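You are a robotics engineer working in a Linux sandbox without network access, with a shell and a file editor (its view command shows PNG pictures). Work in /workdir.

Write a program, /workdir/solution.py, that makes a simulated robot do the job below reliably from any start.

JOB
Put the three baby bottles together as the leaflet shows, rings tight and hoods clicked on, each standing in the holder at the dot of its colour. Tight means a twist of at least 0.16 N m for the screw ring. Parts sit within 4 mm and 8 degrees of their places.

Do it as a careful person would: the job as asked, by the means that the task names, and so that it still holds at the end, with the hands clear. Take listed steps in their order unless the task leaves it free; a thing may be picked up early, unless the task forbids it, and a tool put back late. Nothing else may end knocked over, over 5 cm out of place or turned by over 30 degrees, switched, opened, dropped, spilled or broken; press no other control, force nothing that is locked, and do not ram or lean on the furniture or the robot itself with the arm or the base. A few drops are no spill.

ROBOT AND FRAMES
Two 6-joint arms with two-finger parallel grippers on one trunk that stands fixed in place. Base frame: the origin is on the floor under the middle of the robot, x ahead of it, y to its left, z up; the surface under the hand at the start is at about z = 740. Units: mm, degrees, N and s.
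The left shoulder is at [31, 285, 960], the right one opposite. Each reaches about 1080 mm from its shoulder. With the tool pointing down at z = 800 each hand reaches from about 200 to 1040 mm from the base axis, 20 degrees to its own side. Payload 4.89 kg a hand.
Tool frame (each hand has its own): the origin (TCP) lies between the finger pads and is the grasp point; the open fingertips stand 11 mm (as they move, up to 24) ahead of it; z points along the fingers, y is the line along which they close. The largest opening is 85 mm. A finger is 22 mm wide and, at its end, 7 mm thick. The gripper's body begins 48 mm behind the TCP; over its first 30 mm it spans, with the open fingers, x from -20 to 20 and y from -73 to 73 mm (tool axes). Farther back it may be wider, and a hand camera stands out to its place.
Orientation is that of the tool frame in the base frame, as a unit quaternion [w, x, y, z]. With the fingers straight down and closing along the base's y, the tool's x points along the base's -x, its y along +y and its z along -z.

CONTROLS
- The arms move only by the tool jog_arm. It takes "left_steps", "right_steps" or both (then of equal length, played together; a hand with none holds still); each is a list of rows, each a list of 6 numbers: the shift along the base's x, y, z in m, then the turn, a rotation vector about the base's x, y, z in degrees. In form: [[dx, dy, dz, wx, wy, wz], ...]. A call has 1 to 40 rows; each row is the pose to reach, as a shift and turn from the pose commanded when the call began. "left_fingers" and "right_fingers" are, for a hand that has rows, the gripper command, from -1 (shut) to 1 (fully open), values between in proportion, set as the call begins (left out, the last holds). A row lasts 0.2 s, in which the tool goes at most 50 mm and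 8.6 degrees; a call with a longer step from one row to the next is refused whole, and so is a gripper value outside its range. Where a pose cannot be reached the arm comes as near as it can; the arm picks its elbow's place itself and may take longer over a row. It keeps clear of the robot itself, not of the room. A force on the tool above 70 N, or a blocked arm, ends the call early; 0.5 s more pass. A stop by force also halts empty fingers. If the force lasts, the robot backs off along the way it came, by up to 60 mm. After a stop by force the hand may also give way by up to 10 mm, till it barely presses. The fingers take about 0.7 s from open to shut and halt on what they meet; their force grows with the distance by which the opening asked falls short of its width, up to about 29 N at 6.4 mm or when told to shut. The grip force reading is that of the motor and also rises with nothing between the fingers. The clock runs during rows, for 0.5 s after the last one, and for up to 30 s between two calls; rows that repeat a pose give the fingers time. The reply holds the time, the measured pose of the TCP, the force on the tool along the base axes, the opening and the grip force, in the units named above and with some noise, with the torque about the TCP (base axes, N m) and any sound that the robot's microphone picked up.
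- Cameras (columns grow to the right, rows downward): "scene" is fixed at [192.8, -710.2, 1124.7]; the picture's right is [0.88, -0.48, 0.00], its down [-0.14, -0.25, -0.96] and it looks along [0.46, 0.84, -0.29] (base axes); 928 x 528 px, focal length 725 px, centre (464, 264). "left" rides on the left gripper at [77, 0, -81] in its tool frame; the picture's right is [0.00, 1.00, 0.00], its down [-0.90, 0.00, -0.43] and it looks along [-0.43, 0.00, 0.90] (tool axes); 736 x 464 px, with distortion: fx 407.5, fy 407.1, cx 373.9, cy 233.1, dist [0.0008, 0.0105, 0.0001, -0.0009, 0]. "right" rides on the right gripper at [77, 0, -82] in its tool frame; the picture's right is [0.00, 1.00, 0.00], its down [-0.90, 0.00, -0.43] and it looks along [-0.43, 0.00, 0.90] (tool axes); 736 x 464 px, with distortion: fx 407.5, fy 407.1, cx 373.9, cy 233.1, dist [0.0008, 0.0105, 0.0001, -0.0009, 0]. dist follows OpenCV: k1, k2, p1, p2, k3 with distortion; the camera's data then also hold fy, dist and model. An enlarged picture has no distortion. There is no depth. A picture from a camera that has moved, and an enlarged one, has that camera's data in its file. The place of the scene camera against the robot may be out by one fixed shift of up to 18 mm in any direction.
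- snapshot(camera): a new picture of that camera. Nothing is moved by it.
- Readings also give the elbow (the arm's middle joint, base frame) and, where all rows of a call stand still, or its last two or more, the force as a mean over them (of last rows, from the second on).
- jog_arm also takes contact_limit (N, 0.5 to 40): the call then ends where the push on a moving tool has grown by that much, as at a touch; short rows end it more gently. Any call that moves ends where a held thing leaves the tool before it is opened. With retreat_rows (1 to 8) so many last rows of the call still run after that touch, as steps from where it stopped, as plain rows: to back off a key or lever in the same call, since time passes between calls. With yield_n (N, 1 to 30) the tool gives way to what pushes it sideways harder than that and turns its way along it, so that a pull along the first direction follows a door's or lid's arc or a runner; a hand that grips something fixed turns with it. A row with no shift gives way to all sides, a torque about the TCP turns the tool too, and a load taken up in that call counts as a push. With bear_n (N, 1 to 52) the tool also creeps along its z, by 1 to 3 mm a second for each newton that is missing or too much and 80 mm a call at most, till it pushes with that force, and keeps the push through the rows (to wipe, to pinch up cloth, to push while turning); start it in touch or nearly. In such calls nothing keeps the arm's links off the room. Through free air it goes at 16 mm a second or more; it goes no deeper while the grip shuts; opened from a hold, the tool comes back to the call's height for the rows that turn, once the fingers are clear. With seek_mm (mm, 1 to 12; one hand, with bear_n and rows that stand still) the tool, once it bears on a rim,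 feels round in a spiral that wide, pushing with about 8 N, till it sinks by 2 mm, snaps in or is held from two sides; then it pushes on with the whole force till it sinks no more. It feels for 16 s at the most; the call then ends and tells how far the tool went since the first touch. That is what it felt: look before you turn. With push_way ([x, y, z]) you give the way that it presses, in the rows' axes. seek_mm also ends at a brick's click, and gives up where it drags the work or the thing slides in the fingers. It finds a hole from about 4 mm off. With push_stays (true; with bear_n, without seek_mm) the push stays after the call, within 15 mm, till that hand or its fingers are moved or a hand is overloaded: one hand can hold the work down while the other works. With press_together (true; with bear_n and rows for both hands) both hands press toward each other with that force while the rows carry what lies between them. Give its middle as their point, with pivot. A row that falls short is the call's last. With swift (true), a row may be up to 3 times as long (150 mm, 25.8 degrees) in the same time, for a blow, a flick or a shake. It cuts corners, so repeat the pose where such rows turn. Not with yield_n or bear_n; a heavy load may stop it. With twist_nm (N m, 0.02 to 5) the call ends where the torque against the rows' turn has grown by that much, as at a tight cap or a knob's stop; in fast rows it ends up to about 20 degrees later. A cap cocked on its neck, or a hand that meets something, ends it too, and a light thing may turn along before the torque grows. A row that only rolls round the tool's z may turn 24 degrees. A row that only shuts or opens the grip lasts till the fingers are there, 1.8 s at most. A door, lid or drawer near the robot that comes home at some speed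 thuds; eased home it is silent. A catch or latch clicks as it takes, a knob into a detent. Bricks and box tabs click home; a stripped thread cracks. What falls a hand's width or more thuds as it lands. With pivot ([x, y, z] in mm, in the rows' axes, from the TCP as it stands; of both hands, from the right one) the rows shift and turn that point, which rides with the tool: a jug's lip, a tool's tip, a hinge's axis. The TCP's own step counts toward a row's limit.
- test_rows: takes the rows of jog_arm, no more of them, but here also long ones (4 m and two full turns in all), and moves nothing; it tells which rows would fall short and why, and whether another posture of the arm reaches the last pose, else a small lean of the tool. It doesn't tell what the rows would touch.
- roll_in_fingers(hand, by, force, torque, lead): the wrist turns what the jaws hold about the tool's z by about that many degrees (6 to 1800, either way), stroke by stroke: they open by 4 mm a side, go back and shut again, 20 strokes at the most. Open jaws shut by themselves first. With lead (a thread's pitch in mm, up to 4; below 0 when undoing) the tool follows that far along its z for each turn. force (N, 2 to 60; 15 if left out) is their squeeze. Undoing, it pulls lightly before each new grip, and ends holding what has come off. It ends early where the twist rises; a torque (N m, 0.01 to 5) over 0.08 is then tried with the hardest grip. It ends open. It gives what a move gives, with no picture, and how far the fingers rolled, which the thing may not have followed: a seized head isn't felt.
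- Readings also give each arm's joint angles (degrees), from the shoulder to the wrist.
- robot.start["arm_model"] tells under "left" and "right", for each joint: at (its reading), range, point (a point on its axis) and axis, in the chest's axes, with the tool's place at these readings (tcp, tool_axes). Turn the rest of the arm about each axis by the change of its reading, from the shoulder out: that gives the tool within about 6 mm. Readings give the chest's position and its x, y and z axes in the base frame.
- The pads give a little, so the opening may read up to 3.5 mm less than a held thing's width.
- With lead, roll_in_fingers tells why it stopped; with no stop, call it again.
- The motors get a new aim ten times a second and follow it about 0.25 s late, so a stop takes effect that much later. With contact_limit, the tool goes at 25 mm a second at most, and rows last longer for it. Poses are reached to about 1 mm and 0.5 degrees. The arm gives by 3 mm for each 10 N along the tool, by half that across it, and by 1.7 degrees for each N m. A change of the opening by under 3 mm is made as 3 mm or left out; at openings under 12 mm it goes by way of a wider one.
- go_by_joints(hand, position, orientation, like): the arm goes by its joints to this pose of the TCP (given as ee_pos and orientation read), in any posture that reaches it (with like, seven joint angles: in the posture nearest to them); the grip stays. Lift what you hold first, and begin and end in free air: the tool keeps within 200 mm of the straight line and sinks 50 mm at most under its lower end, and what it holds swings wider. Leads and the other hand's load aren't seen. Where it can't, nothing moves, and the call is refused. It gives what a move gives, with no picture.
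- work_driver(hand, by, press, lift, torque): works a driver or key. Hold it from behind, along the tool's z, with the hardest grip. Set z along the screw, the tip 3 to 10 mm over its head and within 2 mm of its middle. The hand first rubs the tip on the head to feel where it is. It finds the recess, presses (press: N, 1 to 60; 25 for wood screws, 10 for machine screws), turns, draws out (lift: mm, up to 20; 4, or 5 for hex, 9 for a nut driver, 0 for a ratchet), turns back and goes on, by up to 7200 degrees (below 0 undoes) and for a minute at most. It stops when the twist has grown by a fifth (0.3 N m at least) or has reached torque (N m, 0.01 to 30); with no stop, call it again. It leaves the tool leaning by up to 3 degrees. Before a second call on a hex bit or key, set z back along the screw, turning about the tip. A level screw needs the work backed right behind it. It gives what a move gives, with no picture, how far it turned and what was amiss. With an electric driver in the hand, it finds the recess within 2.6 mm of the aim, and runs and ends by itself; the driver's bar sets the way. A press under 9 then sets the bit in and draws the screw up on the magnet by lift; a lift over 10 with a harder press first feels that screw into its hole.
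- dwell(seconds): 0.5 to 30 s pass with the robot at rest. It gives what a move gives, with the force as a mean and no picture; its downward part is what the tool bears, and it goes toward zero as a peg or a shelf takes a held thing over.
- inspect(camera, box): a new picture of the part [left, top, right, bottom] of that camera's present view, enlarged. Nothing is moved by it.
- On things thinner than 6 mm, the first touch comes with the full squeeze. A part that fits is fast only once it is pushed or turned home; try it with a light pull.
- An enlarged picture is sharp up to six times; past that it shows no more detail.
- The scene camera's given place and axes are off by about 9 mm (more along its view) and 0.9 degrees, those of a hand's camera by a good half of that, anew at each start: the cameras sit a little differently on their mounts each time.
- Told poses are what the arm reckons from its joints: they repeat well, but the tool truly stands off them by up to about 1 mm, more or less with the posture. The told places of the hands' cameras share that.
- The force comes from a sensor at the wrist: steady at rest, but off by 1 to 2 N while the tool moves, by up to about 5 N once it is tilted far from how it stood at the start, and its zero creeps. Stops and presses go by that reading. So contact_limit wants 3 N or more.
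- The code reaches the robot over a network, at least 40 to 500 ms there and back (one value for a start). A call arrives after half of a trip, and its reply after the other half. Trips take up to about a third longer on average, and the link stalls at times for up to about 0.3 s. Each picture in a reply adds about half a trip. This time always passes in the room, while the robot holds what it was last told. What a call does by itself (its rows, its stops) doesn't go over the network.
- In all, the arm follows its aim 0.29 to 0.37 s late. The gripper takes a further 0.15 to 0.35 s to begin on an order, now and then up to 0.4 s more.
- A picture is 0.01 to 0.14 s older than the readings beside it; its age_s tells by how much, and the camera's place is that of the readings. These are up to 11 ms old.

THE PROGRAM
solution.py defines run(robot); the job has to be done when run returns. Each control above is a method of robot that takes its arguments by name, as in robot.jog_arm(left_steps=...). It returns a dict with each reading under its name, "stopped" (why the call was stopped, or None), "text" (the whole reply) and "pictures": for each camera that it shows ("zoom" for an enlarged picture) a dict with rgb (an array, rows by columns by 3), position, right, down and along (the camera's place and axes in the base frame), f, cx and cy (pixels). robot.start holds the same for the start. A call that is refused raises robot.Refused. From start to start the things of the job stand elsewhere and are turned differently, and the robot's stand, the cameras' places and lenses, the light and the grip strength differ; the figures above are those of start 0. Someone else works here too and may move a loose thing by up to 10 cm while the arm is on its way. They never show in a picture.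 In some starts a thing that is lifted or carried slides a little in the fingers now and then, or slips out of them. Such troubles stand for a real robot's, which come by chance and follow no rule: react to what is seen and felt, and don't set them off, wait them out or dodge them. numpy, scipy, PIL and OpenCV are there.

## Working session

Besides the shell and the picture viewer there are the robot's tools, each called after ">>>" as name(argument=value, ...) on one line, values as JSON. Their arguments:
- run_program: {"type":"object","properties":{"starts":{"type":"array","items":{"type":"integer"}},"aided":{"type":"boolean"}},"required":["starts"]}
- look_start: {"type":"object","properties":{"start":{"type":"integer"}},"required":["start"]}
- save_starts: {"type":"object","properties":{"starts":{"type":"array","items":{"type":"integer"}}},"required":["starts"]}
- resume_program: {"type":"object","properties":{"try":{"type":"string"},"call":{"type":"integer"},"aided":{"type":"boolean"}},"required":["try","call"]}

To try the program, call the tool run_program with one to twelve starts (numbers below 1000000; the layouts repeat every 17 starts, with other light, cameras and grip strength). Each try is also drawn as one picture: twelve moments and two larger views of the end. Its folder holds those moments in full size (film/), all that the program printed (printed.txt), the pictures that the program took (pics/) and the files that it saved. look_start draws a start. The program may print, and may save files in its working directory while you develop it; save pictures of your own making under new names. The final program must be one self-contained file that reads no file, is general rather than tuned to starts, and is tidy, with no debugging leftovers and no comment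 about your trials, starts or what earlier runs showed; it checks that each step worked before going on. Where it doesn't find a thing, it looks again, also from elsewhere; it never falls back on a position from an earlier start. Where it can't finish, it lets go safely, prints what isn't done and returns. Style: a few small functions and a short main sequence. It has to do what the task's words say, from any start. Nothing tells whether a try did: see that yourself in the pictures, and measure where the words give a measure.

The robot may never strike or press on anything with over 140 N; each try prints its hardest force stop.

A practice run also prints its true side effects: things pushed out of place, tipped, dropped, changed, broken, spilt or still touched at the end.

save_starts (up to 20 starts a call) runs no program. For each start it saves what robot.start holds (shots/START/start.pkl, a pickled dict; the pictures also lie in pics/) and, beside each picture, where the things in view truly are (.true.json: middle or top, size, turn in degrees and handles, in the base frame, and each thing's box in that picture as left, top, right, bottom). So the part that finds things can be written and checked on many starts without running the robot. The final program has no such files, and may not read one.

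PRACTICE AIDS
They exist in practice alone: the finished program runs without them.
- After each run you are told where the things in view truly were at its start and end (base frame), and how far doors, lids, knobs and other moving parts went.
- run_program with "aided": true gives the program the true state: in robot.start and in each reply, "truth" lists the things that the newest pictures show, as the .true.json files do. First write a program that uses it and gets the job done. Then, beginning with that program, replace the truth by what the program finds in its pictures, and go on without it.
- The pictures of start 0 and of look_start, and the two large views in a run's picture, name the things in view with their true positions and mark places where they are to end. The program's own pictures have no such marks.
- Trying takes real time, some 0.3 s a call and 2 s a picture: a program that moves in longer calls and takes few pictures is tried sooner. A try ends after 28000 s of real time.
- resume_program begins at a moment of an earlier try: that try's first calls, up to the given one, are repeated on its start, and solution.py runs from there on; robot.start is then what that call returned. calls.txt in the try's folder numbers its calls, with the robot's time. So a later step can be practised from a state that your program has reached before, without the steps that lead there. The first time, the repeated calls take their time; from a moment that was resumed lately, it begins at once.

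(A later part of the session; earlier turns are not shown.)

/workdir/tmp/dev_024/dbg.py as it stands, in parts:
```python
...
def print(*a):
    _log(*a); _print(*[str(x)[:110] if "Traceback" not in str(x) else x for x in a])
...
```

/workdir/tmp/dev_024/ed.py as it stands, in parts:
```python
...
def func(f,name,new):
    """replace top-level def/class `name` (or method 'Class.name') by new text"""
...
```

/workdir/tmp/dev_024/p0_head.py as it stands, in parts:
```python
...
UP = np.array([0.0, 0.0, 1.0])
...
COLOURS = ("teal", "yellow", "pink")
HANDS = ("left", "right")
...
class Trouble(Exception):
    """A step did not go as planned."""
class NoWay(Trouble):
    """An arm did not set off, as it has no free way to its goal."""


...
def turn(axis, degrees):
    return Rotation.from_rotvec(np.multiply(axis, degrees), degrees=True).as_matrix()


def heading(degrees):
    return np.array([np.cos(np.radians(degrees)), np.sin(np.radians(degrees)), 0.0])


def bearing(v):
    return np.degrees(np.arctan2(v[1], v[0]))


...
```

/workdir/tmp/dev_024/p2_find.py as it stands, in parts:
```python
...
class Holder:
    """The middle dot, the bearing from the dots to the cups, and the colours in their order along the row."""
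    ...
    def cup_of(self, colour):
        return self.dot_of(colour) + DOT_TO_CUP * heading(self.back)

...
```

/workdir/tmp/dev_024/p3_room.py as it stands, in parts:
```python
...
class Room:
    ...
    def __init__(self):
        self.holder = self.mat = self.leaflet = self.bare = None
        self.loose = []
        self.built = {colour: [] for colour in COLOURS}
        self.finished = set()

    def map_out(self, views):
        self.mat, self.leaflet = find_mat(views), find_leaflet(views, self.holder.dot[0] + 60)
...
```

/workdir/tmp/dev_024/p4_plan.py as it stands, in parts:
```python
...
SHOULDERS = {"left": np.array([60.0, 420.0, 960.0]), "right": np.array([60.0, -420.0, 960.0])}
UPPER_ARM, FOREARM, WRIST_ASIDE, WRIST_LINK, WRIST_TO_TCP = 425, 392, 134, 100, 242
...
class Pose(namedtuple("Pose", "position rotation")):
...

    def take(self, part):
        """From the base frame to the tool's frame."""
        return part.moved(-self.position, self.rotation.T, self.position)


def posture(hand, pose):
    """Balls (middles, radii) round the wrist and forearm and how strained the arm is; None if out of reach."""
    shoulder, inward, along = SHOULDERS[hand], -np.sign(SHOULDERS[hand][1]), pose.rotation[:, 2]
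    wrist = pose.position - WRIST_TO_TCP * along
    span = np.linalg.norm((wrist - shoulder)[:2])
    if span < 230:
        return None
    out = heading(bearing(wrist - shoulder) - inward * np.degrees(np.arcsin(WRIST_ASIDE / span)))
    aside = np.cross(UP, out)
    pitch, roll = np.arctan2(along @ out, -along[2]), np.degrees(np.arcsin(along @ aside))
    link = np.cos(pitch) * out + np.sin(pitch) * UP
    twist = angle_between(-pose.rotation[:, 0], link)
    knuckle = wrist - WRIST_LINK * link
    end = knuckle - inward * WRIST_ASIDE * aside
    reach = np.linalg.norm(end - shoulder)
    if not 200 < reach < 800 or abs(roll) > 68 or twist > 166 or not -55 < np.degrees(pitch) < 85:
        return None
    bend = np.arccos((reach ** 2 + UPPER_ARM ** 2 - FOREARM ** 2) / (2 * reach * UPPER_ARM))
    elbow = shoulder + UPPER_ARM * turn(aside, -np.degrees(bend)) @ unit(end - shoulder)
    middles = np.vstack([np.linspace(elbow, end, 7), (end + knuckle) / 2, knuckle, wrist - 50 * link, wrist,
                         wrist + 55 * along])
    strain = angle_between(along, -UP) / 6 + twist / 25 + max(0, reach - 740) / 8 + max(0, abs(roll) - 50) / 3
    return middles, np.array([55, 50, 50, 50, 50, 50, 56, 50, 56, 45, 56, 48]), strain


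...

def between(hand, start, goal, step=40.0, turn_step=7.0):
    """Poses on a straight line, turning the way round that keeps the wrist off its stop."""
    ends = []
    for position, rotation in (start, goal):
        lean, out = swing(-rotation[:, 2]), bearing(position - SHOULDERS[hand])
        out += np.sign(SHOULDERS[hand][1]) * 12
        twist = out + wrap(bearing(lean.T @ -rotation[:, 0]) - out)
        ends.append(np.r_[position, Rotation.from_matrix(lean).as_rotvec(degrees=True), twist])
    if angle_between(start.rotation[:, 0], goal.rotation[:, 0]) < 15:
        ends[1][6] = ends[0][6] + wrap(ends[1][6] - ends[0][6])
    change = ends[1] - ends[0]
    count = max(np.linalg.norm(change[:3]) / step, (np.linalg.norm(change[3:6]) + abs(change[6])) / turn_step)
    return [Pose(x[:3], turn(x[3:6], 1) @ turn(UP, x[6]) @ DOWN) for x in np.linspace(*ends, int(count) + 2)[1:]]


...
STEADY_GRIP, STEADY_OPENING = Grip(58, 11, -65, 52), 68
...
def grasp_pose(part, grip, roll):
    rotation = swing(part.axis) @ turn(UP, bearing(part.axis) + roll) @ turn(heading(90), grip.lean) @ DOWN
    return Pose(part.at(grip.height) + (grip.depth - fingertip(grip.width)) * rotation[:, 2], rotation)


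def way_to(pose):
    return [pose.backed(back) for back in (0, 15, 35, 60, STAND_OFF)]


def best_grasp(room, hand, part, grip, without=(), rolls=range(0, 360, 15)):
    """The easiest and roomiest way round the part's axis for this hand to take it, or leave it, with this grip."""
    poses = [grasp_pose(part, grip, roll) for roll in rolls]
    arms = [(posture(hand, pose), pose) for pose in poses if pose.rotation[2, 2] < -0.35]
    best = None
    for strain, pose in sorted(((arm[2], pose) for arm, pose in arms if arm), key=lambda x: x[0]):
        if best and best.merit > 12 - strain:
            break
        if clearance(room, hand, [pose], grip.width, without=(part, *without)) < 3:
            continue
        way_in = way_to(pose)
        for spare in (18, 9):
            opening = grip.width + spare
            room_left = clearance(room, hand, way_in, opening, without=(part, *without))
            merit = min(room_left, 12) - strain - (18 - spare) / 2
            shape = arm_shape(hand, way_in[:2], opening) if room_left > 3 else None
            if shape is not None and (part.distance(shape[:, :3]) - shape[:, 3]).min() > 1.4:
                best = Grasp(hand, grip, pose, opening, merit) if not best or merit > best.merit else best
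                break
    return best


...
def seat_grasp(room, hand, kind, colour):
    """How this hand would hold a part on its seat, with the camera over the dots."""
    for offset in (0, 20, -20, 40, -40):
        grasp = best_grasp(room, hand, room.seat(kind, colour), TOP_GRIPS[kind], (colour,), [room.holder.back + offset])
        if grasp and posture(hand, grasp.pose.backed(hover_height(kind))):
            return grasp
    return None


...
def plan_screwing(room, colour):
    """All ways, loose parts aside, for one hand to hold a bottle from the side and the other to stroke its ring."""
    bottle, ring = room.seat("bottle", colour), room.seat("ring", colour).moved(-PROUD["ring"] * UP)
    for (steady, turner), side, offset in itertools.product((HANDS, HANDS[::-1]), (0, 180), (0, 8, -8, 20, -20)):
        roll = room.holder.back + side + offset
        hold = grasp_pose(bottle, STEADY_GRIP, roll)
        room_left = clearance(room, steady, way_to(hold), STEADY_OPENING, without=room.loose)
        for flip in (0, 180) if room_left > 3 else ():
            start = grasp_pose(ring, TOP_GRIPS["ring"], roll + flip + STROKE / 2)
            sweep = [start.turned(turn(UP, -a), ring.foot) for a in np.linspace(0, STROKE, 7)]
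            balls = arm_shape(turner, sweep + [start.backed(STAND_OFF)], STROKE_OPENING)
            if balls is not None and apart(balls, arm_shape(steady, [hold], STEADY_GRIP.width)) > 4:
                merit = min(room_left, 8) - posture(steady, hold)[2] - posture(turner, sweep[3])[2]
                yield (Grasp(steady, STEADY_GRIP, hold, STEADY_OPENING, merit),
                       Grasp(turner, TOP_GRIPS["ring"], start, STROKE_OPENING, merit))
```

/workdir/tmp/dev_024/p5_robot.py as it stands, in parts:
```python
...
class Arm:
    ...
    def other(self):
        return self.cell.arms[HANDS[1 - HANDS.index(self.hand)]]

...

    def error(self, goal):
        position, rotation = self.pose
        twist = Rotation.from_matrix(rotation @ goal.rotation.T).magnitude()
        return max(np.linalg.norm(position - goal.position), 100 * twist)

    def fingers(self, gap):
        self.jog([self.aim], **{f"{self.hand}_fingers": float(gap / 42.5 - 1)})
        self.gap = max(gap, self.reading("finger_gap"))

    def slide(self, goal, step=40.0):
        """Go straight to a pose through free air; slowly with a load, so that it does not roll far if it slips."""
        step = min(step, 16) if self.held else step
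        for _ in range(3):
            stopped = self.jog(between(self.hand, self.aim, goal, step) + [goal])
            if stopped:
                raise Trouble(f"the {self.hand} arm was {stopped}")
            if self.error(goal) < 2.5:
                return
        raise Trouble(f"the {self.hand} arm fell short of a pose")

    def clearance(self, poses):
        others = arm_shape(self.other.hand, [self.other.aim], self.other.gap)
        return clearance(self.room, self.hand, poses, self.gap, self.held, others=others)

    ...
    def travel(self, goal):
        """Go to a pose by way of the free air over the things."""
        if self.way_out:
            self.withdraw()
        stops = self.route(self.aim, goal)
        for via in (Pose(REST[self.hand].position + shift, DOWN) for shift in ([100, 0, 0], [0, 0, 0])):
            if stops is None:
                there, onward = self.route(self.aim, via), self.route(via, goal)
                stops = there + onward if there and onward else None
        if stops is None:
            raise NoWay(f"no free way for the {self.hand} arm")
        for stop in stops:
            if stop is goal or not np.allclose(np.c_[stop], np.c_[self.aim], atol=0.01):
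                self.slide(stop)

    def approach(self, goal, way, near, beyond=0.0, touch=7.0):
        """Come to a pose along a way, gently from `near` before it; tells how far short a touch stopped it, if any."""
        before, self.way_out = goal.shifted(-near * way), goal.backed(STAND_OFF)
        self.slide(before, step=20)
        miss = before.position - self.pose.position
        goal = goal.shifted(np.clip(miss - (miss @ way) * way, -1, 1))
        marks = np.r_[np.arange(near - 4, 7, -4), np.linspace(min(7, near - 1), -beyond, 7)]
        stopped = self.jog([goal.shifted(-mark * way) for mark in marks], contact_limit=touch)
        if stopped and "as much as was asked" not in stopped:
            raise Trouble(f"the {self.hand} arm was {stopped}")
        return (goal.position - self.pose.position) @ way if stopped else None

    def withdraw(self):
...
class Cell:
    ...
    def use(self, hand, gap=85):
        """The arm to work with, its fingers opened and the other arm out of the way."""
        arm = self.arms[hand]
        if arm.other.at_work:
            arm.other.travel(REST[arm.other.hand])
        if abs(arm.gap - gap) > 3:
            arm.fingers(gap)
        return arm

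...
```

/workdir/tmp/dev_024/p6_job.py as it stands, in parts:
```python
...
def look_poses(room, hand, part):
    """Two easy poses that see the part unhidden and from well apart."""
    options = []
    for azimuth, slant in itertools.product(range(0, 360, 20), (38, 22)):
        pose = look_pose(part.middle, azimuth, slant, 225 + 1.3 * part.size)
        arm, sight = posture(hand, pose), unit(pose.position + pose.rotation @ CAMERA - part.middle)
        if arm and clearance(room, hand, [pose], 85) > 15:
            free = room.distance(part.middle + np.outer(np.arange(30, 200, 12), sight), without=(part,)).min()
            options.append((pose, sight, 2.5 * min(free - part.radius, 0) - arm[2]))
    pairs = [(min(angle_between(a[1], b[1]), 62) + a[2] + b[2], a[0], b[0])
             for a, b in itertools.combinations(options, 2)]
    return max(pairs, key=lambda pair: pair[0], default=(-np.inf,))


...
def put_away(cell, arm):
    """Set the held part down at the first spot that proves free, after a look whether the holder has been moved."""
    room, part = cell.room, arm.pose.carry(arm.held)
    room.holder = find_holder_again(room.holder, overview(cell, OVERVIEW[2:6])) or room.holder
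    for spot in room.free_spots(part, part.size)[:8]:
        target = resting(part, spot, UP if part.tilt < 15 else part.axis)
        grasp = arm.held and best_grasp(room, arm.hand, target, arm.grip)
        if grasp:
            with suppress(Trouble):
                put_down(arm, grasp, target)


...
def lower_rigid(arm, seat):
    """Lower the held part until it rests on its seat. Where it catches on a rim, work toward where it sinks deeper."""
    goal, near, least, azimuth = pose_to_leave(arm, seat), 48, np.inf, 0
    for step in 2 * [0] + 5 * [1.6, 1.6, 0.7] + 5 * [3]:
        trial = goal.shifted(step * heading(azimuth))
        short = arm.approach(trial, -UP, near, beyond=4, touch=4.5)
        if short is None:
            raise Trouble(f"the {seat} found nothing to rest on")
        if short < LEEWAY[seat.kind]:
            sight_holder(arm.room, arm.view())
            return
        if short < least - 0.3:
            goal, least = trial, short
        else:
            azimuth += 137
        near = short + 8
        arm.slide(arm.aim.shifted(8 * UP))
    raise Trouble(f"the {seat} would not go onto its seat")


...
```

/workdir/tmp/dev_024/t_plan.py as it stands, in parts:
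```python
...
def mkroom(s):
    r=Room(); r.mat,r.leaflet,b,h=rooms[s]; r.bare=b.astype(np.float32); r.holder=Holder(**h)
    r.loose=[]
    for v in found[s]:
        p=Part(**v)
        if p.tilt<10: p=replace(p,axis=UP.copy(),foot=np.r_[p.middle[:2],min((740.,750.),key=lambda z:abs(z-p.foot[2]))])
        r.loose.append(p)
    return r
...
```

```bash
cd /workdir; awk '$1>=215 && $1<=222' runs/024_start175/calls.txt | cut -c1-250; sed -n 102,125p runs/024_start175/log.txt | cut -c1-200 | grep -v "^ *[0-9]* *[0-9.]*      <"
```

```text
215 397.3 s jog_arm
216 400.1 s jog_arm
217 405.4 s jog_arm
218 407.9 s jog_arm
219 408.9 s jog_arm
220 410.1 s jog_arm
221 411.6 s jog_arm
222 416.9 s jog_arm
 220  410.1  clear_hands 
 220  410.1   put_away  left
 236  437.1    put_down left <left h38 lean65 op70 m-6 tilt65> <yellow bottle [766. 595. 740.] t0 s0.00 [err [ 81. 369. -16.] true tilt 0]>
 241  449.9       approach left [768.2 587.1 782.1] short None off [-0.   0.3 46. ] F [-1.8 -4.6 -1.1]
 245  454.9     !! put_down the left arm fell short of a pose
 248  463.7  survey 
 275  500.7   check_bottle  teal True
 275  500.7   check_bottle  yellow ()
 275  500.7   check_bottle  pink ()
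 275  500.7  H[688.5 141.5 756. ] -0.12 [[676.0, 140.0, 767.0]] leaflet [888. 142. 740.]
```

```bash
cd /workdir; cat > solution.py <<'E'
import numpy as np
def run(robot):
    p0=np.array(robot.start["left_ee_pos"]); print("start",p0)
    def tr():
        r=robot.snapshot(camera="left"); t=r["truth"]; t=t["things"] if isinstance(t,dict) else t
        print([(x["name"],x["centre"],x["tilt"]) for x in t if abs(x["centre"][0]-641)<15 and abs(x["centre"][1]-100)<15])
    cur=[p0.copy()]
    def go(ps,**k):
        r=robot.jog_arm(left_steps=[[*((np.array(p)-cur[0])/1000),0,0,0] for p in ps],**k)
        cur[0]=np.array(r["left_ee_pos"]) if r["stopped"] else np.array(ps[-1]); return r
    tr()
    r=go([p0-[0,0,d] for d in np.arange(1,9,1.)],contact_limit=4.5); print("deeper",np.array(r["left_ee_pos"])-p0,r["left_ft_force"],bool(r["stopped"])); tr()
    g=p0+[0,0,4]
    r=go([cur[0]+[0,0,d] for d in np.arange(2,22,2.)]); print("up",r["left_ft_force"],r["stopped"])
    for dy in (0,1,-1,2,-2):
        row=[]
        for dx in (-2,-1,0,1,2,3):
            t=g+[dx,dy,0]
            go([t+[0,0,14]]*2)
            r=go([t+[0,0,d] for d in np.r_[10,np.linspace(7,-4,7)]],contact_limit=4.5)
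            row.append("%5.1f%s"%(r["left_ee_pos"][2]-g[2],"*" if r["stopped"] else " "))
            r=go([t+[0,0,d] for d in np.linspace(r["left_ee_pos"][2]-g[2]+2,14,4)])
            if r["stopped"]: print(r["stopped"])
        print("dy",dy,*row)
    tr()
E
```

```text
(no output)
```

>>> resume_program(try="024_start173", call=508, aided=true)

```text
start 173: the program ran to its end; ended at 1132 s after 95 calls; force stops 0; side effects: baby ring0 is still touched; picture: runs/025_start173/film.png
truly, at the start (base frame, mm): bottle holder middle [728.0, 109.0, 767.0], turned 13.0 degrees; baby bottle middle [835.0, -62.0, 805.0], turned 4.0 degrees; vent insert middle [585.0, 312.0, 760.0], turned 119.0 degrees; bottle teat middle [641.0, -9.0, 768.0], turned 60.0 degrees; baby bottle middle [953.0, 471.0, 766.0], turned 99.0 degrees; vent insert middle [549.0, 169.0, 760.0], turned 132.0 degrees; bottle teat middle [649.0, -80.0, 768.0], turned 172.0 degrees; baby bottle middle [836.0, -171.0, 805.0], turned -62.0 degrees; vent insert middle [778.0, 441.0, 760.0], turned 45.0 degrees; bottle teat middle [564.0, -21.0, 768.0], turned 164.0 degrees; screw ring middle [676.0, 295.0, 759.0], turned -3.0 degrees; bottle hood middle [729.0, -84.0, 772.0], turned -114.0 degrees; screw ring middle [679.0, -202.0, 759.0], turned -166.0 degrees; bottle hood middle [828.0, 325.0, 772.0], turned 39.0 degrees; screw ring middle [672.0, 451.0, 759.0], turned -159.0 degrees; bottle hood middle [775.0, 230.0, 772.0], turned 92.0 degrees
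truly, at the end (base frame, mm): bottle holder middle [728.0, 109.0, 767.0], turned 14.0 degrees; baby bottle middle [643.0, 97.0, 832.0], turned 87.0 degrees; vent insert middle [726.0, 118.0, 862.0], turned -133.0 degrees; bottle teat middle [643.0, 97.0, 907.0], turned 136.0 degrees; baby bottle middle [725.0, 118.0, 811.0], turned 141.0 degrees; bottle teat middle [726.0, 117.0, 886.0], turned -94.0 degrees; baby bottle middle [810.0, 138.0, 811.0], turned 56.0 degrees; vent insert middle [809.0, 139.0, 862.0], turned 137.0 degrees; bottle teat middle [809.0, 139.0, 886.0], turned -62.0 degrees; screw ring middle [643.0, 97.0, 891.0], turned 88.0 degrees; bottle hood middle [729.0, -84.0, 772.0], turned -114.0 degrees; screw ring middle [679.0, -202.0, 759.0], turned -166.0 degrees; bottle hood middle [828.0, 325.0, 772.0], turned 39.0 degrees; screw ring middle [672.0, 451.0, 759.0], turned -159.0 degrees; bottle hood middle [775.0, 230.0, 772.0], turned 92.0 degrees; draining board middle [698.0, 124.0, 745.0], turned -89.0 degrees
start [640.6  99.2 880.2]
[('baby bottle', [642.0, 99.0, 811.0], 0), ('bottle teat', [641.0, 99.0, 886.0], 0), ('vent insert', [641.0, 99.0, 862.0], 0), ('screw ring', [641.0, 99.0, 873.0], 0)]
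deeper [ 0.   0.2 -3.3] [0.5, -0.3, 0.0] True
[('baby bottle', [641.0, 99.0, 811.0], 0), ('bottle teat', [641.0, 99.0, 887.0], 0), ('vent insert', [641.0, 98.0, 862.0], 0), ('screw ring', [641.0, 99.0, 870.0], 0)]
up [-0.2, -0.3, -1.0] None
dy 0  -4.3   -4.2   -4.0   -4.6   -4.2   -4.4 
dy 1  -4.7   -4.3   -4.7   -4.0   -4.2   -4.1 
dy -1  -4.3   -4.3   -4.4   -4.0   -4.8   -4.2 
dy 2  -4.1   -4.6   -4.7   -4.4   -4.3   -4.1 
dy -2  -4.2   -4.2   -4.4   -4.3   -4.2   -3.9 
[('baby bottle', [643.0, 97.0, 832.0], 0), ('bottle teat', [643.0, 97.0, 907.0], 0), ('vent insert', [643.0, 96.0, 883.0], 0), ('screw ring', [643.0, 97.0, 890.0], 0)]
```

```bash
cd /workdir; cat > tmp/held.py <<'E'
import re,glob,collections,numpy as np
D=collections.defaultdict(list)
for f in sorted(glob.glob('/workdir/runs/02[1-4]_start*/log.txt')):
    for l in open(f):
        m=re.search(r'^ *(\d+).*  (lower_rigid|lower_soft) (\w+) <(?:\w+ )?(bottle|vent|teat|ring|hood) .*err \[(.*?)\] true tilt (\d+)',l)
        if m:
            e=np.array(m.group(5).split(),float); k=m.group(4); up=-e[2]-(150 if k=='bottle' else 95)
            if np.linalg.norm(e[:2])<25: D[k].append((round(up,1),e[:2].tolist(),int(m.group(6)),f.split('/')[3][2:],m.group(1),m.group(3)[0]))
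for k,v in D.items():
    a=np.array([x[0] for x in v]); print(k,len(a),'median',np.median(a)); 
    for x in v:
        if abs(x[0]-np.median(a))>2.4 or x[2]>3: print('   ',*x)
E
python3 tmp/held.py
```

```text
bottle 41 median -1.0
    -10.0 [0.0, -0.9] 1 1_start117 124 r
    -5.0 [2.0, -1.5] 0 4_start169 124 r
vent 41 median 0.0
teat 40 median 0.0
    0.0 [0.4, -1.5] 4 2_start147 505 l
    0.0 [1.1, 1.7] 5 4_start181 322 l
ring 43 median 0.0
    -12.0 [2.2, -1.3] 2 2_start136 781 r
    7.0 [-0.7, 1.8] 0 3_start156 607 l
    7.0 [-0.6, 0.0] 0 4_start173 506 l
    7.0 [-2.5, -0.9] 0 4_start173 583 l
hood 44 median -1.0
    6.0 [3.0, 3.8] 0 1_start125 713 r
    -13.0 [0.7, -1.3] 0 1_start131 796 l
    -14.0 [0.3, -0.6] 0 3_start156 928 r
    5.0 [2.1, 1.1] 0 3_start157 992 r
    -14.0 [1.0, -0.3] 0 4_start169 813 l
```

```bash
cd /workdir; cat > solution.py <<'E'
import numpy as np
from scipy.spatial.transform import Rotation
def run(robot):
    print(robot.start["text"][:1500])
    r=robot.test_rows(left_steps=[[0,0,-d/1000,0,0,0] for d in (5,15,30,50)]); print(r["text"][:900])
    print(robot.start["arm_model"]["left"] if "arm_model" in robot.start else "")
E
```

```text
(no output)
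```

>>> resume_program(try="024_start175", call=241)

```text
start 175: the program ran to its end; ended at 450 s after 1 calls; force stops 0; side effects: baby bottle1 is still touched; picture: runs/026_start175/film.png
truly, at the start (base frame, mm): bottle holder middle [676.0, 140.0, 767.0], turned -90.0 degrees; baby bottle middle [784.0, -38.0, 805.0], turned 14.0 degrees; vent insert middle [561.0, 239.0, 760.0], turned 162.0 degrees; bottle teat middle [597.0, 1.0, 768.0], turned -86.0 degrees; baby bottle middle [944.0, 378.0, 766.0], turned 92.0 degrees; vent insert middle [528.0, 455.0, 755.0], turned 11.0 degrees; bottle teat middle [616.0, -150.0, 768.0], turned -128.0 degrees; baby bottle middle [772.0, -182.0, 805.0], turned 87.0 degrees; vent insert middle [563.0, 326.0, 760.0], turned -177.0 degrees; bottle teat middle [568.0, -221.0, 764.0], turned -7.0 degrees; screw ring middle [687.0, 350.0, 759.0], turned -169.0 degrees; bottle hood middle [695.0, -60.0, 772.0], turned -90.0 degrees; screw ring middle [660.0, -217.0, 757.0], turned 6.0 degrees; bottle hood middle [805.0, 369.0, 772.0], turned -91.0 degrees; screw ring middle [676.0, 482.0, 759.0], turned -9.0 degrees; bottle hood middle [835.0, 230.0, 772.0], turned -123.0 degrees
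truly, at the end (base frame, mm): bottle holder middle [676.0, 140.0, 767.0], turned -90.0 degrees; baby bottle middle [685.0, 226.0, 811.0], turned 43.0 degrees; vent insert middle [561.0, 239.0, 760.0], turned 162.0 degrees; bottle teat middle [597.0, 1.0, 768.0], turned -86.0 degrees; baby bottle middle [766.0, 596.0, 841.0], turned -75.0 degrees; vent insert middle [528.0, 455.0, 755.0], turned 11.0 degrees; bottle teat middle [616.0, -150.0, 768.0], turned -128.0 degrees; baby bottle middle [772.0, -182.0, 805.0], turned 87.0 degrees; vent insert middle [563.0, 326.0, 760.0], turned -177.0 degrees; bottle teat middle [568.0, -221.0, 764.0], turned -7.0 degrees; screw ring middle [687.0, 350.0, 759.0], turned -169.0 degrees; bottle hood middle [695.0, -60.0, 772.0], turned -90.0 degrees; screw ring middle [660.0, -217.0, 757.0], turned 6.0 degrees; bottle hood middle [805.0, 369.0, 772.0], turned -92.0 degrees; screw ring middle [676.0, 482.0, 759.0], turned -10.0 degrees; bottle hood middle [835.0, 230.0, 772.0], turned -123.0 degrees
clock: 449.9
left_ee_pos: [768.2, 587.5, 828.2]
left_orientation: [-0.428, 0.514, 0.667, 0.328]
left_ft_force: [-1.8, -4.6, -1.1]
left_moment: [0.34, -0.06, -0.38]
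left_finger_gap: 51.9
left_finger_force: 25.0
left_joint angles: [-6.7, 55.5, 0.0, 72.5, 110.7, 154.0, -71.0]
left_elbow: [409.1, 454.0, 1201.1]
left hand out of reach, approached as far as the arm can: row 2 (row 2: the arm would meet the other arm; short by 5.0 mm and 0.0 degrees)
right_ee_pos: [586.4, 230.9, 1085.1]
right_orientation: [0.17, -0.003, 0.985, 0.001]
right_ft_force: [0.3, 0.6, -0.4]
right_moment: [-0.09, 0.01, -0.04]
right_finger_gap: 85.3
right_finger_force: 0.0
right_joint angles: [45.8, 42.6, 0.0, 45.0, 101.7, 103.8, 43.8]
right_elbow: [256.1, -209.0, 1273.0]
left joints allow a turn about the tool's z of: [20.0, -100.0]
chest position: [-0.0, -0.1, 960.1]
chest axes: [[1.0, 0.0, 0.0], [0.0, 1.0, 0.0], [0.0, 0.0, 1.0]]
left hand would fall short: row 1, 2, 3, 4 (row 1: the arm would meet the other arm; short by 5.0 mm and 0.0 degrees; no clear posture reaches the last pose from here; it does with the tool turned by [-9.0, -7.0, -10.0] degrees about the base axes)
{'at': [6.15, 25.21, 0.0, 80.41, 105.62, 90.0, 6.15], 'range': [[-170.0, 170.0], [-95.0, 112.0], [0.0, 0.0], [2.0, 164.0], [-66.0, 273.0], [-170.0, 170.0], [-175.0, 175.0]], 'point': [[60.0, 420.0, 0.0], [45.2, 282.8, 0.0], [45.2, 282.8, 0.0], [239.3, 393.6, 384.5], [614.6, 353.2, 278.9], [601.0, 226.9, 278.9], [700.4, 216.2, 178.9]], 'axis': [[0.0, 0.0, -1.0], [0.1072, 0.9942, 0.0], [0.0, 0.0, 0.0], [0.1072, 0.9942, 0.0], [-0.1072, -0.9942, 0.0], [0.9942, -0.1072, -0.0001], [0.0001, 0.0, 1.0]], 'slides': [False, False, False, False, False, False, False], 'tcp': [700.4, 216.2, 36.9], 'tool_axes': [[-1.0, 0.0001, 0.0001], [0.0001, 1.0, 0.0], [-0.0001, 0.0, -1.0]]}
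```

```bash
cd /workdir; cat > solution.py <<'E'
def run(robot):
    print("\n".join(l for l in robot.start["text"].splitlines() if any(k in l for k in ("reach","ee_pos","joint","orient"))))
E
```

```text
(no output)
```

>>> resume_program(try="024_start175", call=220)

```text
start 175: the program ran to its end; ended at 410 s after 0 calls; force stops 0; side effects: baby bottle1 is still touched; picture: runs/027_start175/film.png
truly, at the start (base frame, mm): bottle holder middle [676.0, 140.0, 767.0], turned -90.0 degrees; baby bottle middle [784.0, -38.0, 805.0], turned 14.0 degrees; vent insert middle [561.0, 239.0, 760.0], turned 162.0 degrees; bottle teat middle [597.0, 1.0, 768.0], turned -86.0 degrees; baby bottle middle [944.0, 378.0, 766.0], turned 92.0 degrees; vent insert middle [528.0, 455.0, 755.0], turned 11.0 degrees; bottle teat middle [616.0, -150.0, 768.0], turned -128.0 degrees; baby bottle middle [772.0, -182.0, 805.0], turned 87.0 degrees; vent insert middle [563.0, 326.0, 760.0], turned -177.0 degrees; bottle teat middle [568.0, -221.0, 764.0], turned -7.0 degrees; screw ring middle [687.0, 350.0, 759.0], turned -169.0 degrees; bottle hood middle [695.0, -60.0, 772.0], turned -90.0 degrees; screw ring middle [660.0, -217.0, 757.0], turned 6.0 degrees; bottle hood middle [805.0, 369.0, 772.0], turned -91.0 degrees; screw ring middle [676.0, 482.0, 759.0], turned -9.0 degrees; bottle hood middle [835.0, 230.0, 772.0], turned -123.0 degrees
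truly, at the end (base frame, mm): bottle holder middle [676.0, 140.0, 767.0], turned -90.0 degrees; baby bottle middle [685.0, 226.0, 811.0], turned 43.0 degrees; vent insert middle [561.0, 239.0, 760.0], turned 162.0 degrees; bottle teat middle [597.0, 1.0, 768.0], turned -86.0 degrees; baby bottle middle [805.0, 119.0, 934.0], turned -119.0 degrees; vent insert middle [528.0, 455.0, 755.0], turned 11.0 degrees; bottle teat middle [616.0, -150.0, 768.0], turned -128.0 degrees; baby bottle middle [772.0, -182.0, 805.0], turned 87.0 degrees; vent insert middle [563.0, 326.0, 760.0], turned -177.0 degrees; bottle teat middle [568.0, -221.0, 764.0], turned -7.0 degrees; screw ring middle [687.0, 350.0, 759.0], turned -169.0 degrees; bottle hood middle [695.0, -60.0, 772.0], turned -90.0 degrees; screw ring middle [660.0, -217.0, 757.0], turned 6.0 degrees; bottle hood middle [805.0, 369.0, 772.0], turned -92.0 degrees; screw ring middle [676.0, 482.0, 759.0], turned -10.0 degrees; bottle hood middle [835.0, 230.0, 772.0], turned -123.0 degrees
left_ee_pos: [800.9, 111.5, 922.1]
left_orientation: [-0.268, 0.733, 0.426, 0.458]
left_joint angles: [28.6, 54.7, 0.0, 62.8, 119.6, 154.1, -92.4]
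left hand out of reach, approached as far as the arm can: row 1 (row 1: the arm would meet the robot's body; short by 3.0 mm and 1.0 degrees)
right_ee_pos: [430.0, -449.2, 1059.7]
right_orientation: [-0.001, -0.002, 1.0, 0.002]
right_joint angles: [-25.8, -19.4, 0.0, 118.0, 98.5, 89.9, -26.0]
left joints allow a turn about the tool's z of: [0.0, -120.0]
```

```bash
cd /workdir; cat dev/p0_head.py dev/p1_vision.py dev/p2_find.py dev/p3_room.py dev/p4_plan.py > solution.py; cat >> solution.py <<'E'

import re
def run(robot):
    for hand, pitches in (("left", (-30, 0, 45)), ("right", (0,))):
        s = np.sign(SHOULDERS[hand][1]); shoulder, inward = SHOULDERS[hand], -s
        p0 = np.array(robot.start[hand + "_ee_pos"]); R0 = Rotation.from_quat(np.roll(robot.start[hand + "_orientation"], -1)).as_matrix()
        wrist = np.array([600, s * 520, 1100.]); span = np.linalg.norm((wrist - shoulder)[:2])
        out = heading(bearing(wrist - shoulder) - inward * np.degrees(np.arcsin(WRIST_ASIDE / span))); aside = np.cross(UP, out)
        def pose(pitch, roll, twist):
            p, r = np.radians([pitch, roll]); along = np.cos(r) * (np.sin(p) * out - np.cos(p) * UP) + np.sin(r) * aside
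            x = -turn(along, twist) @ (np.cos(p) * out + np.sin(p) * UP)
            return wrist + 242 * along, np.c_[x, np.cross(along, x), along]
        for pitch in pitches:
            for side in (1, -1):
                res = []
                for twist in range(-165, 166, 15):
                    rolls = list(range(40, 77, 3))
                    ps = [pose(0, 0, 0), pose(pitch, 0, twist / 2), pose(pitch, 0, twist)] + [pose(pitch, side * r, twist) for r in rolls]
                    rows = [[*(p - p0) / 1000, *Rotation.from_matrix(R @ R0.T).as_rotvec(degrees=True)] for p, R in ps]
                    try: t = robot.test_rows(**{hand + "_steps": np.array(rows).tolist()})["text"]
                    except robot.Refused as e: res.append("R"); continue
                    m = re.search(r"fall short: row (\d+)", t)
                    res.append("--" if not m else ("X%s" % m.group(1) if int(m.group(1)) < 4 else str(rolls[int(m.group(1)) - 4])) + ("b" if "body" in t else "o" if "other arm" in t else "?"))
                print(hand, pitch, side, *res)
E
```

```text
(no output)
```

>>> run_program(starts=[0], aided=true)

```text
start 0: the program ran to its end; ended at 58 s after 184 calls; force stops 0; side effects: none; picture: runs/028_start0/film.png
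truly, at the start (base frame, mm): bottle holder middle [626.0, 90.0, 767.0], turned -90.0 degrees; baby bottle middle [770.0, -86.0, 805.0], turned -132.0 degrees; vent insert middle [756.0, 453.0, 750.0], turned -101.0 degrees; bottle teat middle [479.0, -213.0, 764.0], turned 156.0 degrees; baby bottle middle [902.0, 424.0, 766.0], turned -90.0 degrees; vent insert middle [477.0, 364.0, 755.0], turned -49.0 degrees; bottle teat middle [524.0, -3.0, 768.0], turned -111.0 degrees; baby bottle middle [783.0, -192.0, 805.0], turned -153.0 degrees; vent insert middle [523.0, 183.0, 760.0], turned 25.0 degrees; bottle teat middle [710.0, -273.0, 764.0], turned -101.0 degrees; screw ring middle [672.0, 305.0, 759.0], turned -52.0 degrees; bottle hood middle [663.0, -91.0, 772.0], turned 25.0 degrees; screw ring middle [595.0, -195.0, 759.0], turned 28.0 degrees; bottle hood middle [745.0, 290.0, 772.0], turned -90.0 degrees; screw ring middle [652.0, 394.0, 759.0], turned -104.0 degrees; bottle hood middle [755.0, 170.0, 772.0], turned 81.0 degrees
truly, at the end (base frame, mm): bottle holder middle [626.0, 90.0, 767.0], turned -90.0 degrees; baby bottle middle [770.0, -86.0, 805.0], turned -132.0 degrees; vent insert middle [756.0, 453.0, 750.0], turned -101.0 degrees; bottle teat middle [479.0, -213.0, 764.0], turned 156.0 degrees; baby bottle middle [902.0, 424.0, 766.0], turned -90.0 degrees; vent insert middle [477.0, 364.0, 755.0], turned -49.0 degrees; bottle teat middle [524.0, -3.0, 768.0], turned -111.0 degrees; baby bottle middle [783.0, -192.0, 805.0], turned -153.0 degrees; vent insert middle [523.0, 183.0, 760.0], turned 25.0 degrees; bottle teat middle [710.0, -273.0, 764.0], turned -101.0 degrees; screw ring middle [672.0, 305.0, 759.0], turned -52.0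 degrees; bottle hood middle [663.0, -91.0, 772.0], turned 25.0 degrees; screw ring middle [595.0, -195.0, 759.0], turned 28.0 degrees; bottle hood middle [745.0, 290.0, 772.0], turned -90.0 degrees; screw ring middle [652.0, 394.0, 759.0], turned -104.0 degrees; bottle hood middle [755.0, 170.0, 772.0], turned 81.0 degrees
left -30 1 X3? -- -- -- 70b 64b 61b 58b 58b 61b -- -- -- -- -- -- 70b 64b 61b 58b 58b 61b --
left -30 -1 X3? 40? 70? -- -- -- -- -- -- -- -- -- -- -- -- -- -- -- -- -- -- -- --
left 0 1 X3? -- -- 76b 70b 64b 58b 58b 58b 61b -- -- -- -- -- 76b 70b 64b 58b 58b 58b 61b --
left 0 -1 X3? -- -- -- -- -- -- -- -- -- -- -- -- -- -- -- -- -- -- -- -- -- --
left 45 1 X3? 40? 49? 76b 70b 64b 61b 61b 61b 76b -- -- -- -- -- -- 70b 64b 61b 61b 61b 76b --
left 45 -1 X3? -- -- -- -- -- -- -- -- -- -- -- -- -- -- -- -- -- -- -- -- -- --
right 0 1 -- -- -- -- -- -- -- -- -- -- -- -- -- -- -- -- -- -- -- -- -- -- X3?
right 0 -1 -- 61b 58b 58b 58b 64b 70b 76b -- -- -- -- -- 61b 58b 58b 58b 64b 70b 76b -- -- X3?
```

```bash
cd /workdir; cat > tmp/e.py <<'E'
import sys; sys.path.insert(0,'dev'); from ed import *
sub('p4_plan.py','if not 200 < reach < 800 or abs(roll) > 68 or twist','if not 200 < reach < 800 or not -55 < inward * roll < 68 or twist')
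sub('p4_plan.py','''    def take(self, part):''','''    def angle_to(self, other):
        return np.degrees(Rotation.from_matrix(self.rotation @ other.rotation.T).magnitude())

    def take(self, part):''')
sub('p4_plan.py','''def between(hand''','''def barred(room, hand, pose):
    """Whether this arm has already failed to get to a pose much like this one."""
    return any(pose.angle_to(goal) < 10 and np.linalg.norm(pose.position - goal.position) < 110
               for goal in room.not_reached[hand])


def between(hand''')
sub('p4_plan.py','''for pose in poses if pose.rotation[2, 2] < -0.35]''','''for pose in poses if pose.rotation[2, 2] < -0.35 and not barred(room, hand, pose)]''')
sub('p3_room.py','''        self.finished = set()
''','''        self.finished = set()
        self.not_reached = {hand: [] for hand in HANDS}
''')
func('p5_robot.py','Arm.error','''
    def error(self, goal):
        return max(np.linalg.norm(self.pose.position - goal.position), 1.75 * self.pose.angle_to(goal))

    def give_up(self, goal):
        self.room.not_reached[self.hand].append(goal)
        raise NoWay(f"the {self.hand} arm cannot get to a pose")
''')
sub('p5_robot.py','''        raise Trouble(f"the {self.hand} arm fell short of a pose")
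''','''        self.give_up(goal)
''')
sub('p5_robot.py','''            raise NoWay(f"no free way for the {self.hand} arm")
''','''            self.give_up(goal)
''')
sub('p0_head.py','An arm did not set off, as it has no free way to its goal.','An arm has no free way to its goal.')
sub('p5_robot.py','''        marks = np.r_[np.arange(near - 4, 7, -4), np.linspace(min(7, near - 1), -beyond, 7)]
''','''        marks = np.r_[np.arange(near - 4, 7, -4), np.linspace(min(7, near - 1), -beyond, max(7, 5 + beyond // 2))]
''')
sub('p5_robot.py','def approach(self, goal, way, near, beyond=0.0, touch=7.0):','def approach(self, goal, way, near, beyond=0, touch=7.0):')
sub('p5_robot.py','''        return (goal.position - self.pose.position) @ way if stopped else None
''','''        short = (goal.position - self.pose.position) @ way
        if not stopped and short + beyond > 4:
            self.give_up(goal)
        return short if stopped else None
''')
sub('p5_robot.py','''        """The arm to work with, its fingers opened and the other arm out of the way."""''','''        """The arm to work with, its fingers opened if they are empty, and the other arm out of the way."""''')
sub('p5_robot.py','if abs(arm.gap - gap) > 3:','if not arm.held and abs(arm.gap - gap) > 3:')
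sub('p6_job.py','''OVERVIEW[2:6])) or room.holder
''','''OVERVIEW[2:6])) or room.holder
    cell.use(arm.hand)
''')
sub('p6_job.py','near, beyond=4, touch=4.5)','near, beyond=12, touch=4.5)')
sub('p6_job.py','if arm and clearance(room, hand, [pose], 85) > 15:','if arm and not barred(room, hand, pose) and clearance(room, hand, [pose], 85) > 15:')
E
python3 tmp/e.py; awk 'length>120{print FILENAME": "FNR": "length}' dev/p*.py; cp tmp/p_a.txt tmp/p_a0.txt; cp tmp/p_b.txt tmp/p_b0.txt;  (python3 dev/t_plan.py 0 5 6 13 19 > tmp/p_a.txt &  python3 dev/t_plan.py 20 24 26 28 29 > tmp/p_b.txt; wait); diff <(cat tmp/p_a0.txt tmp/p_b0.txt | sed 's/ [0-9.]*s$//') <(cat tmp/p_a.txt tmp/p_b.txt | sed 's/ [0-9.]*s$//') | cut -c1-220
```

```text
dev/p4_plan.py: 162: 122
11c11
< teal ring     [672. 304. 750.] t 0  | fit l lean0 h6 op68 m9 tilt0 -> m12 | screw 8/8 best r m-4
---
> teal ring     [672. 304. 750.] t 0  | fit l lean0 h6 op68 m9 tilt0 -> m12 | screw 7/7 best r m-4
13c13
< pink ring     [652. 394. 750.] t 0  | fit l lean0 h6 op68 m9 tilt0 -> m11 | screw 8/8 best l m-4
---
> pink ring     [652. 394. 750.] t 0  | fit l lean0 h6 op68 m9 tilt0 -> m11 | screw 7/7 best l m-4
19c19
< yellow bottle [891. 375. 767.] t91  | move l lean-100 h108 op41 m-15 tilt46 -> [727. 554. 766.] t90 m10 | move l lean65 h38 op70 m-5 tilt29 -> [805. 113. 750.] t0 m-12 | fit l lean0 h74 op66 m12 tilt0 -> m7
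---
> yellow bottle [891. 375. 767.] t91  | move l lean-100 h108 op41 m-15 tilt46 -> [727. 554. 766.] t90 m10 | move l lean65 h38 op70 m-5 tilt29 -> [805. 473. 750.] t0 m-12 | fit l lean0 h74 op66 m12 tilt0 -> m7
27c27
< teal ring     [687. 349. 750.] t 0  | fit l lean0 h6 op68 m9 tilt0 -> m12 | screw 4/4 best r m-4
---
> teal ring     [687. 349. 750.] t 0  | fit l lean0 h6 op68 m9 tilt0 -> m12 | screw 3/3 best r m-4
43c43
< teal ring     [644. 290. 750.] t 0  | fit l lean0 h6 op68 m8 tilt0 -> m12 | screw 8/8 best r m-4
---
> teal ring     [644. 290. 750.] t 0  | fit l lean0 h6 op68 m8 tilt0 -> m12 | screw 7/7 best r m-4
45c45
< pink ring     [627. 362. 750.] t 0  | fit l lean0 h6 op68 m9 tilt0 -> m11 | screw 8/8 best l m-4
---
> pink ring     [627. 362. 750.] t 0  | fit l lean0 h6 op68 m9 tilt0 -> m11 | screw 7/7 best l m-4
59c59
< teal ring     [747. 332. 750.] t 0  | fit l lean0 h6 op68 m9 tilt0 -> m12 | screw 4/4 best r m-4
---
> teal ring     [747. 332. 750.] t 0  | fit l lean0 h6 op68 m9 tilt0 -> m12 | screw 3/3 best r m-4
75c75
< teal ring     [682. 327. 750.] t 0  | fit l lean0 h6 op68 m9 tilt0 -> m12 | screw 9/9 best r m-4
---
> teal ring     [682. 327. 750.] t 0  | fit l lean0 h6 op68 m9 tilt0 -> m12 | screw 7/7 best r m-4
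77c77
< pink ring     [616. 428. 750.] t 0  | fit l lean0 h6 op68 m9 tilt0 -> m11 | screw 8/8 best r m-4
---
> pink ring     [616. 428. 750.] t 0  | fit l lean0 h6 op68 m9 tilt0 -> m11 | screw 7/7 best r m-4
107c107
< teal ring     [698. 339. 750.] t 0  | fit l lean0 h6 op68 m9 tilt0 -> m12 | screw 4/4 best r m-4
---
> teal ring     [698. 339. 750.] t 0  | fit l lean0 h6 op68 m9 tilt0 -> m12 | screw 2/2 best r m-4
123c123
< teal ring     [639. 366. 750.] t 0  | fit l lean0 h6 op68 m9 tilt0 -> m12 | screw 4/4 best r m-4
---
> teal ring     [639. 366. 750.] t 0  | fit l lean0 h6 op68 m9 tilt0 -> m12 | screw 2/2 best r m-4
155c155
< teal ring     [687. 338. 750.] t 0  | fit l lean0 h6 op68 m9 tilt0 -> m12 | screw 4/4 best r m-4
---
> teal ring     [687. 338. 750.] t 0  | fit l lean0 h6 op68 m9 tilt0 -> m12 | screw 3/3 best r m-4
```

```bash
cd /workdir; python3 - <<'E'
import sys; sys.path.insert(0,'dev'); from ed import *
sub('p4_plan.py','''    arms = [(posture(hand, pose), pose) for pose in poses if pose.rotation[2, 2] < -0.35 and not barred(room, hand, pose)]
''','''    arms = [(not barred(room, hand, pose) and posture(hand, pose), pose) for pose in poses if pose.rotation[2, 2] < -0.35]
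''') if 0 else None
sub('p4_plan.py','''    poses = [grasp_pose(part, grip, roll) for roll in rolls]
    arms = [(posture(hand, pose), pose) for pose in poses if pose.rotation[2, 2] < -0.35 and not barred(room, hand, pose)]
''','''    poses = [pose for pose in (grasp_pose(part, grip, roll) for roll in rolls) if pose.rotation[2, 2] < -0.35]
    arms = [(posture(hand, pose), pose) for pose in poses if not barred(room, hand, pose)]
''')
sub('p4_plan.py','''        room_left = clearance(room, steady, way_to(hold), STEADY_OPENING, without=room.loose)
        for flip in (0, 180) if room_left > 3 else ():''','''        room_left = clearance(room, steady, way_to(hold), STEADY_OPENING, without=room.loose)
        for flip in (0, 180) if room_left > 3 and not barred(room, steady, hold) else ():''')
E
cat > tmp/t_hold.py <<'E'
exec(open('/workdir/dev/t_plan.py').read().split("if __name__")[0])
import re,collections
H=[(0,626,90,-90),(0,619,35,-89),(5,676,140,-90),(13,726,132,-90),(20,728,109,13),(20,718,74,2),(28,714,71,-174),(26,623,147,-91)]
rng=np.random.default_rng(int(sys.argv[1])); bad=0;n=0
for s,x,y,t in H:
    for k in range(int(sys.argv[2])):
        room=mkroom(s); room.loose=[]
        d=heading(rng.uniform(0,360))*rng.uniform(30,100)*(k>0); back=t+90+rng.normal()*8*(k>0)
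        room.holder=Holder(np.array([x,y,756.])+d-35*heading(back),back,room.holder.order)
        corners=[room.holder.cup_of(room.holder.order[1])+a*heading(back)+b*heading(back+90) for a in(-58,38) for b in(-131,131)]
        if max(c[0] for c in corners)>room.leaflet[0][0]-2: continue
        for c in COLOURS: room.built[c]=['bottle','vent','teat','ring']
        pl=[len(list(plan_screwing(room,c))) for c in COLOURS]
        sg=[sum(seat_grasp(room,h,kind,c) is not None for h in HANDS) for c in COLOURS for kind in ('bottle','vent','hood')]
        n+=1
        if min(pl)==0 or min(sg)==0: bad+=1; print(s,(x,y,t),d.round(),'%.0f'%back,pl,sg,flush=True)
print(bad,n)
E
nproc; for i in 1 2; do timeout 550 python3 tmp/t_hold.py $i 14 > tmp/h$i.txt & done; wait; cat tmp/h1.txt tmp/h2.txt
```

```text
2
5 (676, 140, -90) [-5. 59.  0.] -18 [0, 1, 6] [1, 1, 1, 1, 1, 1, 2, 2, 2]
13 (726, 132, -90) [58. 57.  0.] -7 [0, 3, 4] [1, 1, 1, 1, 1, 1, 1, 1, 1]
20 (728, 109, 13) [-0. 35.  0.] 118 [13, 2, 0] [2, 2, 2, 1, 1, 1, 1, 1, 1]
3 94
13 (726, 132, -90) [72. 66.  0.] -7 [0, 3, 4] [1, 1, 1, 1, 1, 1, 1, 1, 1]
20 (718, 74, 2) [ 27. -56.   0.] 89 [15, 11, 7] [2, 2, 2, 2, 2, 2, 0, 1, 0]
28 (714, 71, -174) [ 28. -46.   0.] -92 [0, 5, 7] [0, 0, 0, 2, 2, 2, 2, 2, 2]
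26 (623, 147, -91) [-31.  46.   0.] -15 [0, 4, 7] [1, 1, 1, 2, 2, 2, 2, 2, 2]
4 99
```

```bash
cd /workdir; python3 - <<'E'
import sys; sys.path.insert(0,'dev'); from ed import *
sub('p4_plan.py','for offset in (0, 20, -20, 40, -40):','for offset in (0, 20, -20, 40, -40, 60, -60, 80, -80):')
sub('p4_plan.py','''    for (steady, turner), side, offset in itertools.product((HANDS, HANDS[::-1]), (0, 180), (0, 8, -8, 20, -20)):
        roll = room.holder.back + side + offset
''','''    offsets = (0, 8, -8, 20, -20, 35, -35, 50, -50, 70, -70, 90)
    for (steady, turner), side, offset in itertools.product((HANDS, HANDS[::-1]), (0, 180), offsets):
        roll = room.holder.back + side + offset
''')
sub('p4_plan.py','''                merit = min(room_left, 8) - posture(steady, hold)[2] - posture(turner, sweep[3])[2]
''','''                strain = posture(steady, hold)[2] + posture(turner, sweep[3])[2] + 40 * (abs(offset) > 20)
                merit = min(room_left, 8) - strain
''')
E
for i in 1 2; do timeout 570 python3 tmp/t_hold.py $i 14 > tmp/h$i.txt & done; wait; cat tmp/h1.txt tmp/h2.txt
```

```text
5 (676, 140, -90) [-5. 59.  0.] -18 [0, 1, 17] [1, 1, 1, 1, 1, 1, 2, 2, 2]
13 (726, 132, -90) [58. 57.  0.] -7 [0, 3, 12] [1, 1, 1, 1, 1, 1, 1, 1, 1]
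20 (728, 109, 13) [-0. 35.  0.] 118 [25, 2, 0] [2, 2, 2, 1, 1, 1, 1, 1, 1]
3 94
13 (726, 132, -90) [72. 66.  0.] -7 [0, 3, 12] [1, 1, 1, 1, 1, 1, 1, 1, 1]
20 (718, 74, 2) [ 27. -56.   0.] 89 [28, 11, 7] [2, 2, 2, 2, 2, 2, 0, 1, 0]
28 (714, 71, -174) [ 28. -46.   0.] -92 [0, 5, 20] [0, 0, 0, 2, 2, 2, 2, 2, 2]
26 (623, 147, -91) [-31.  46.   0.] -15 [0, 4, 17] [1, 1, 1, 2, 2, 2, 2, 2, 2]
4 99
```

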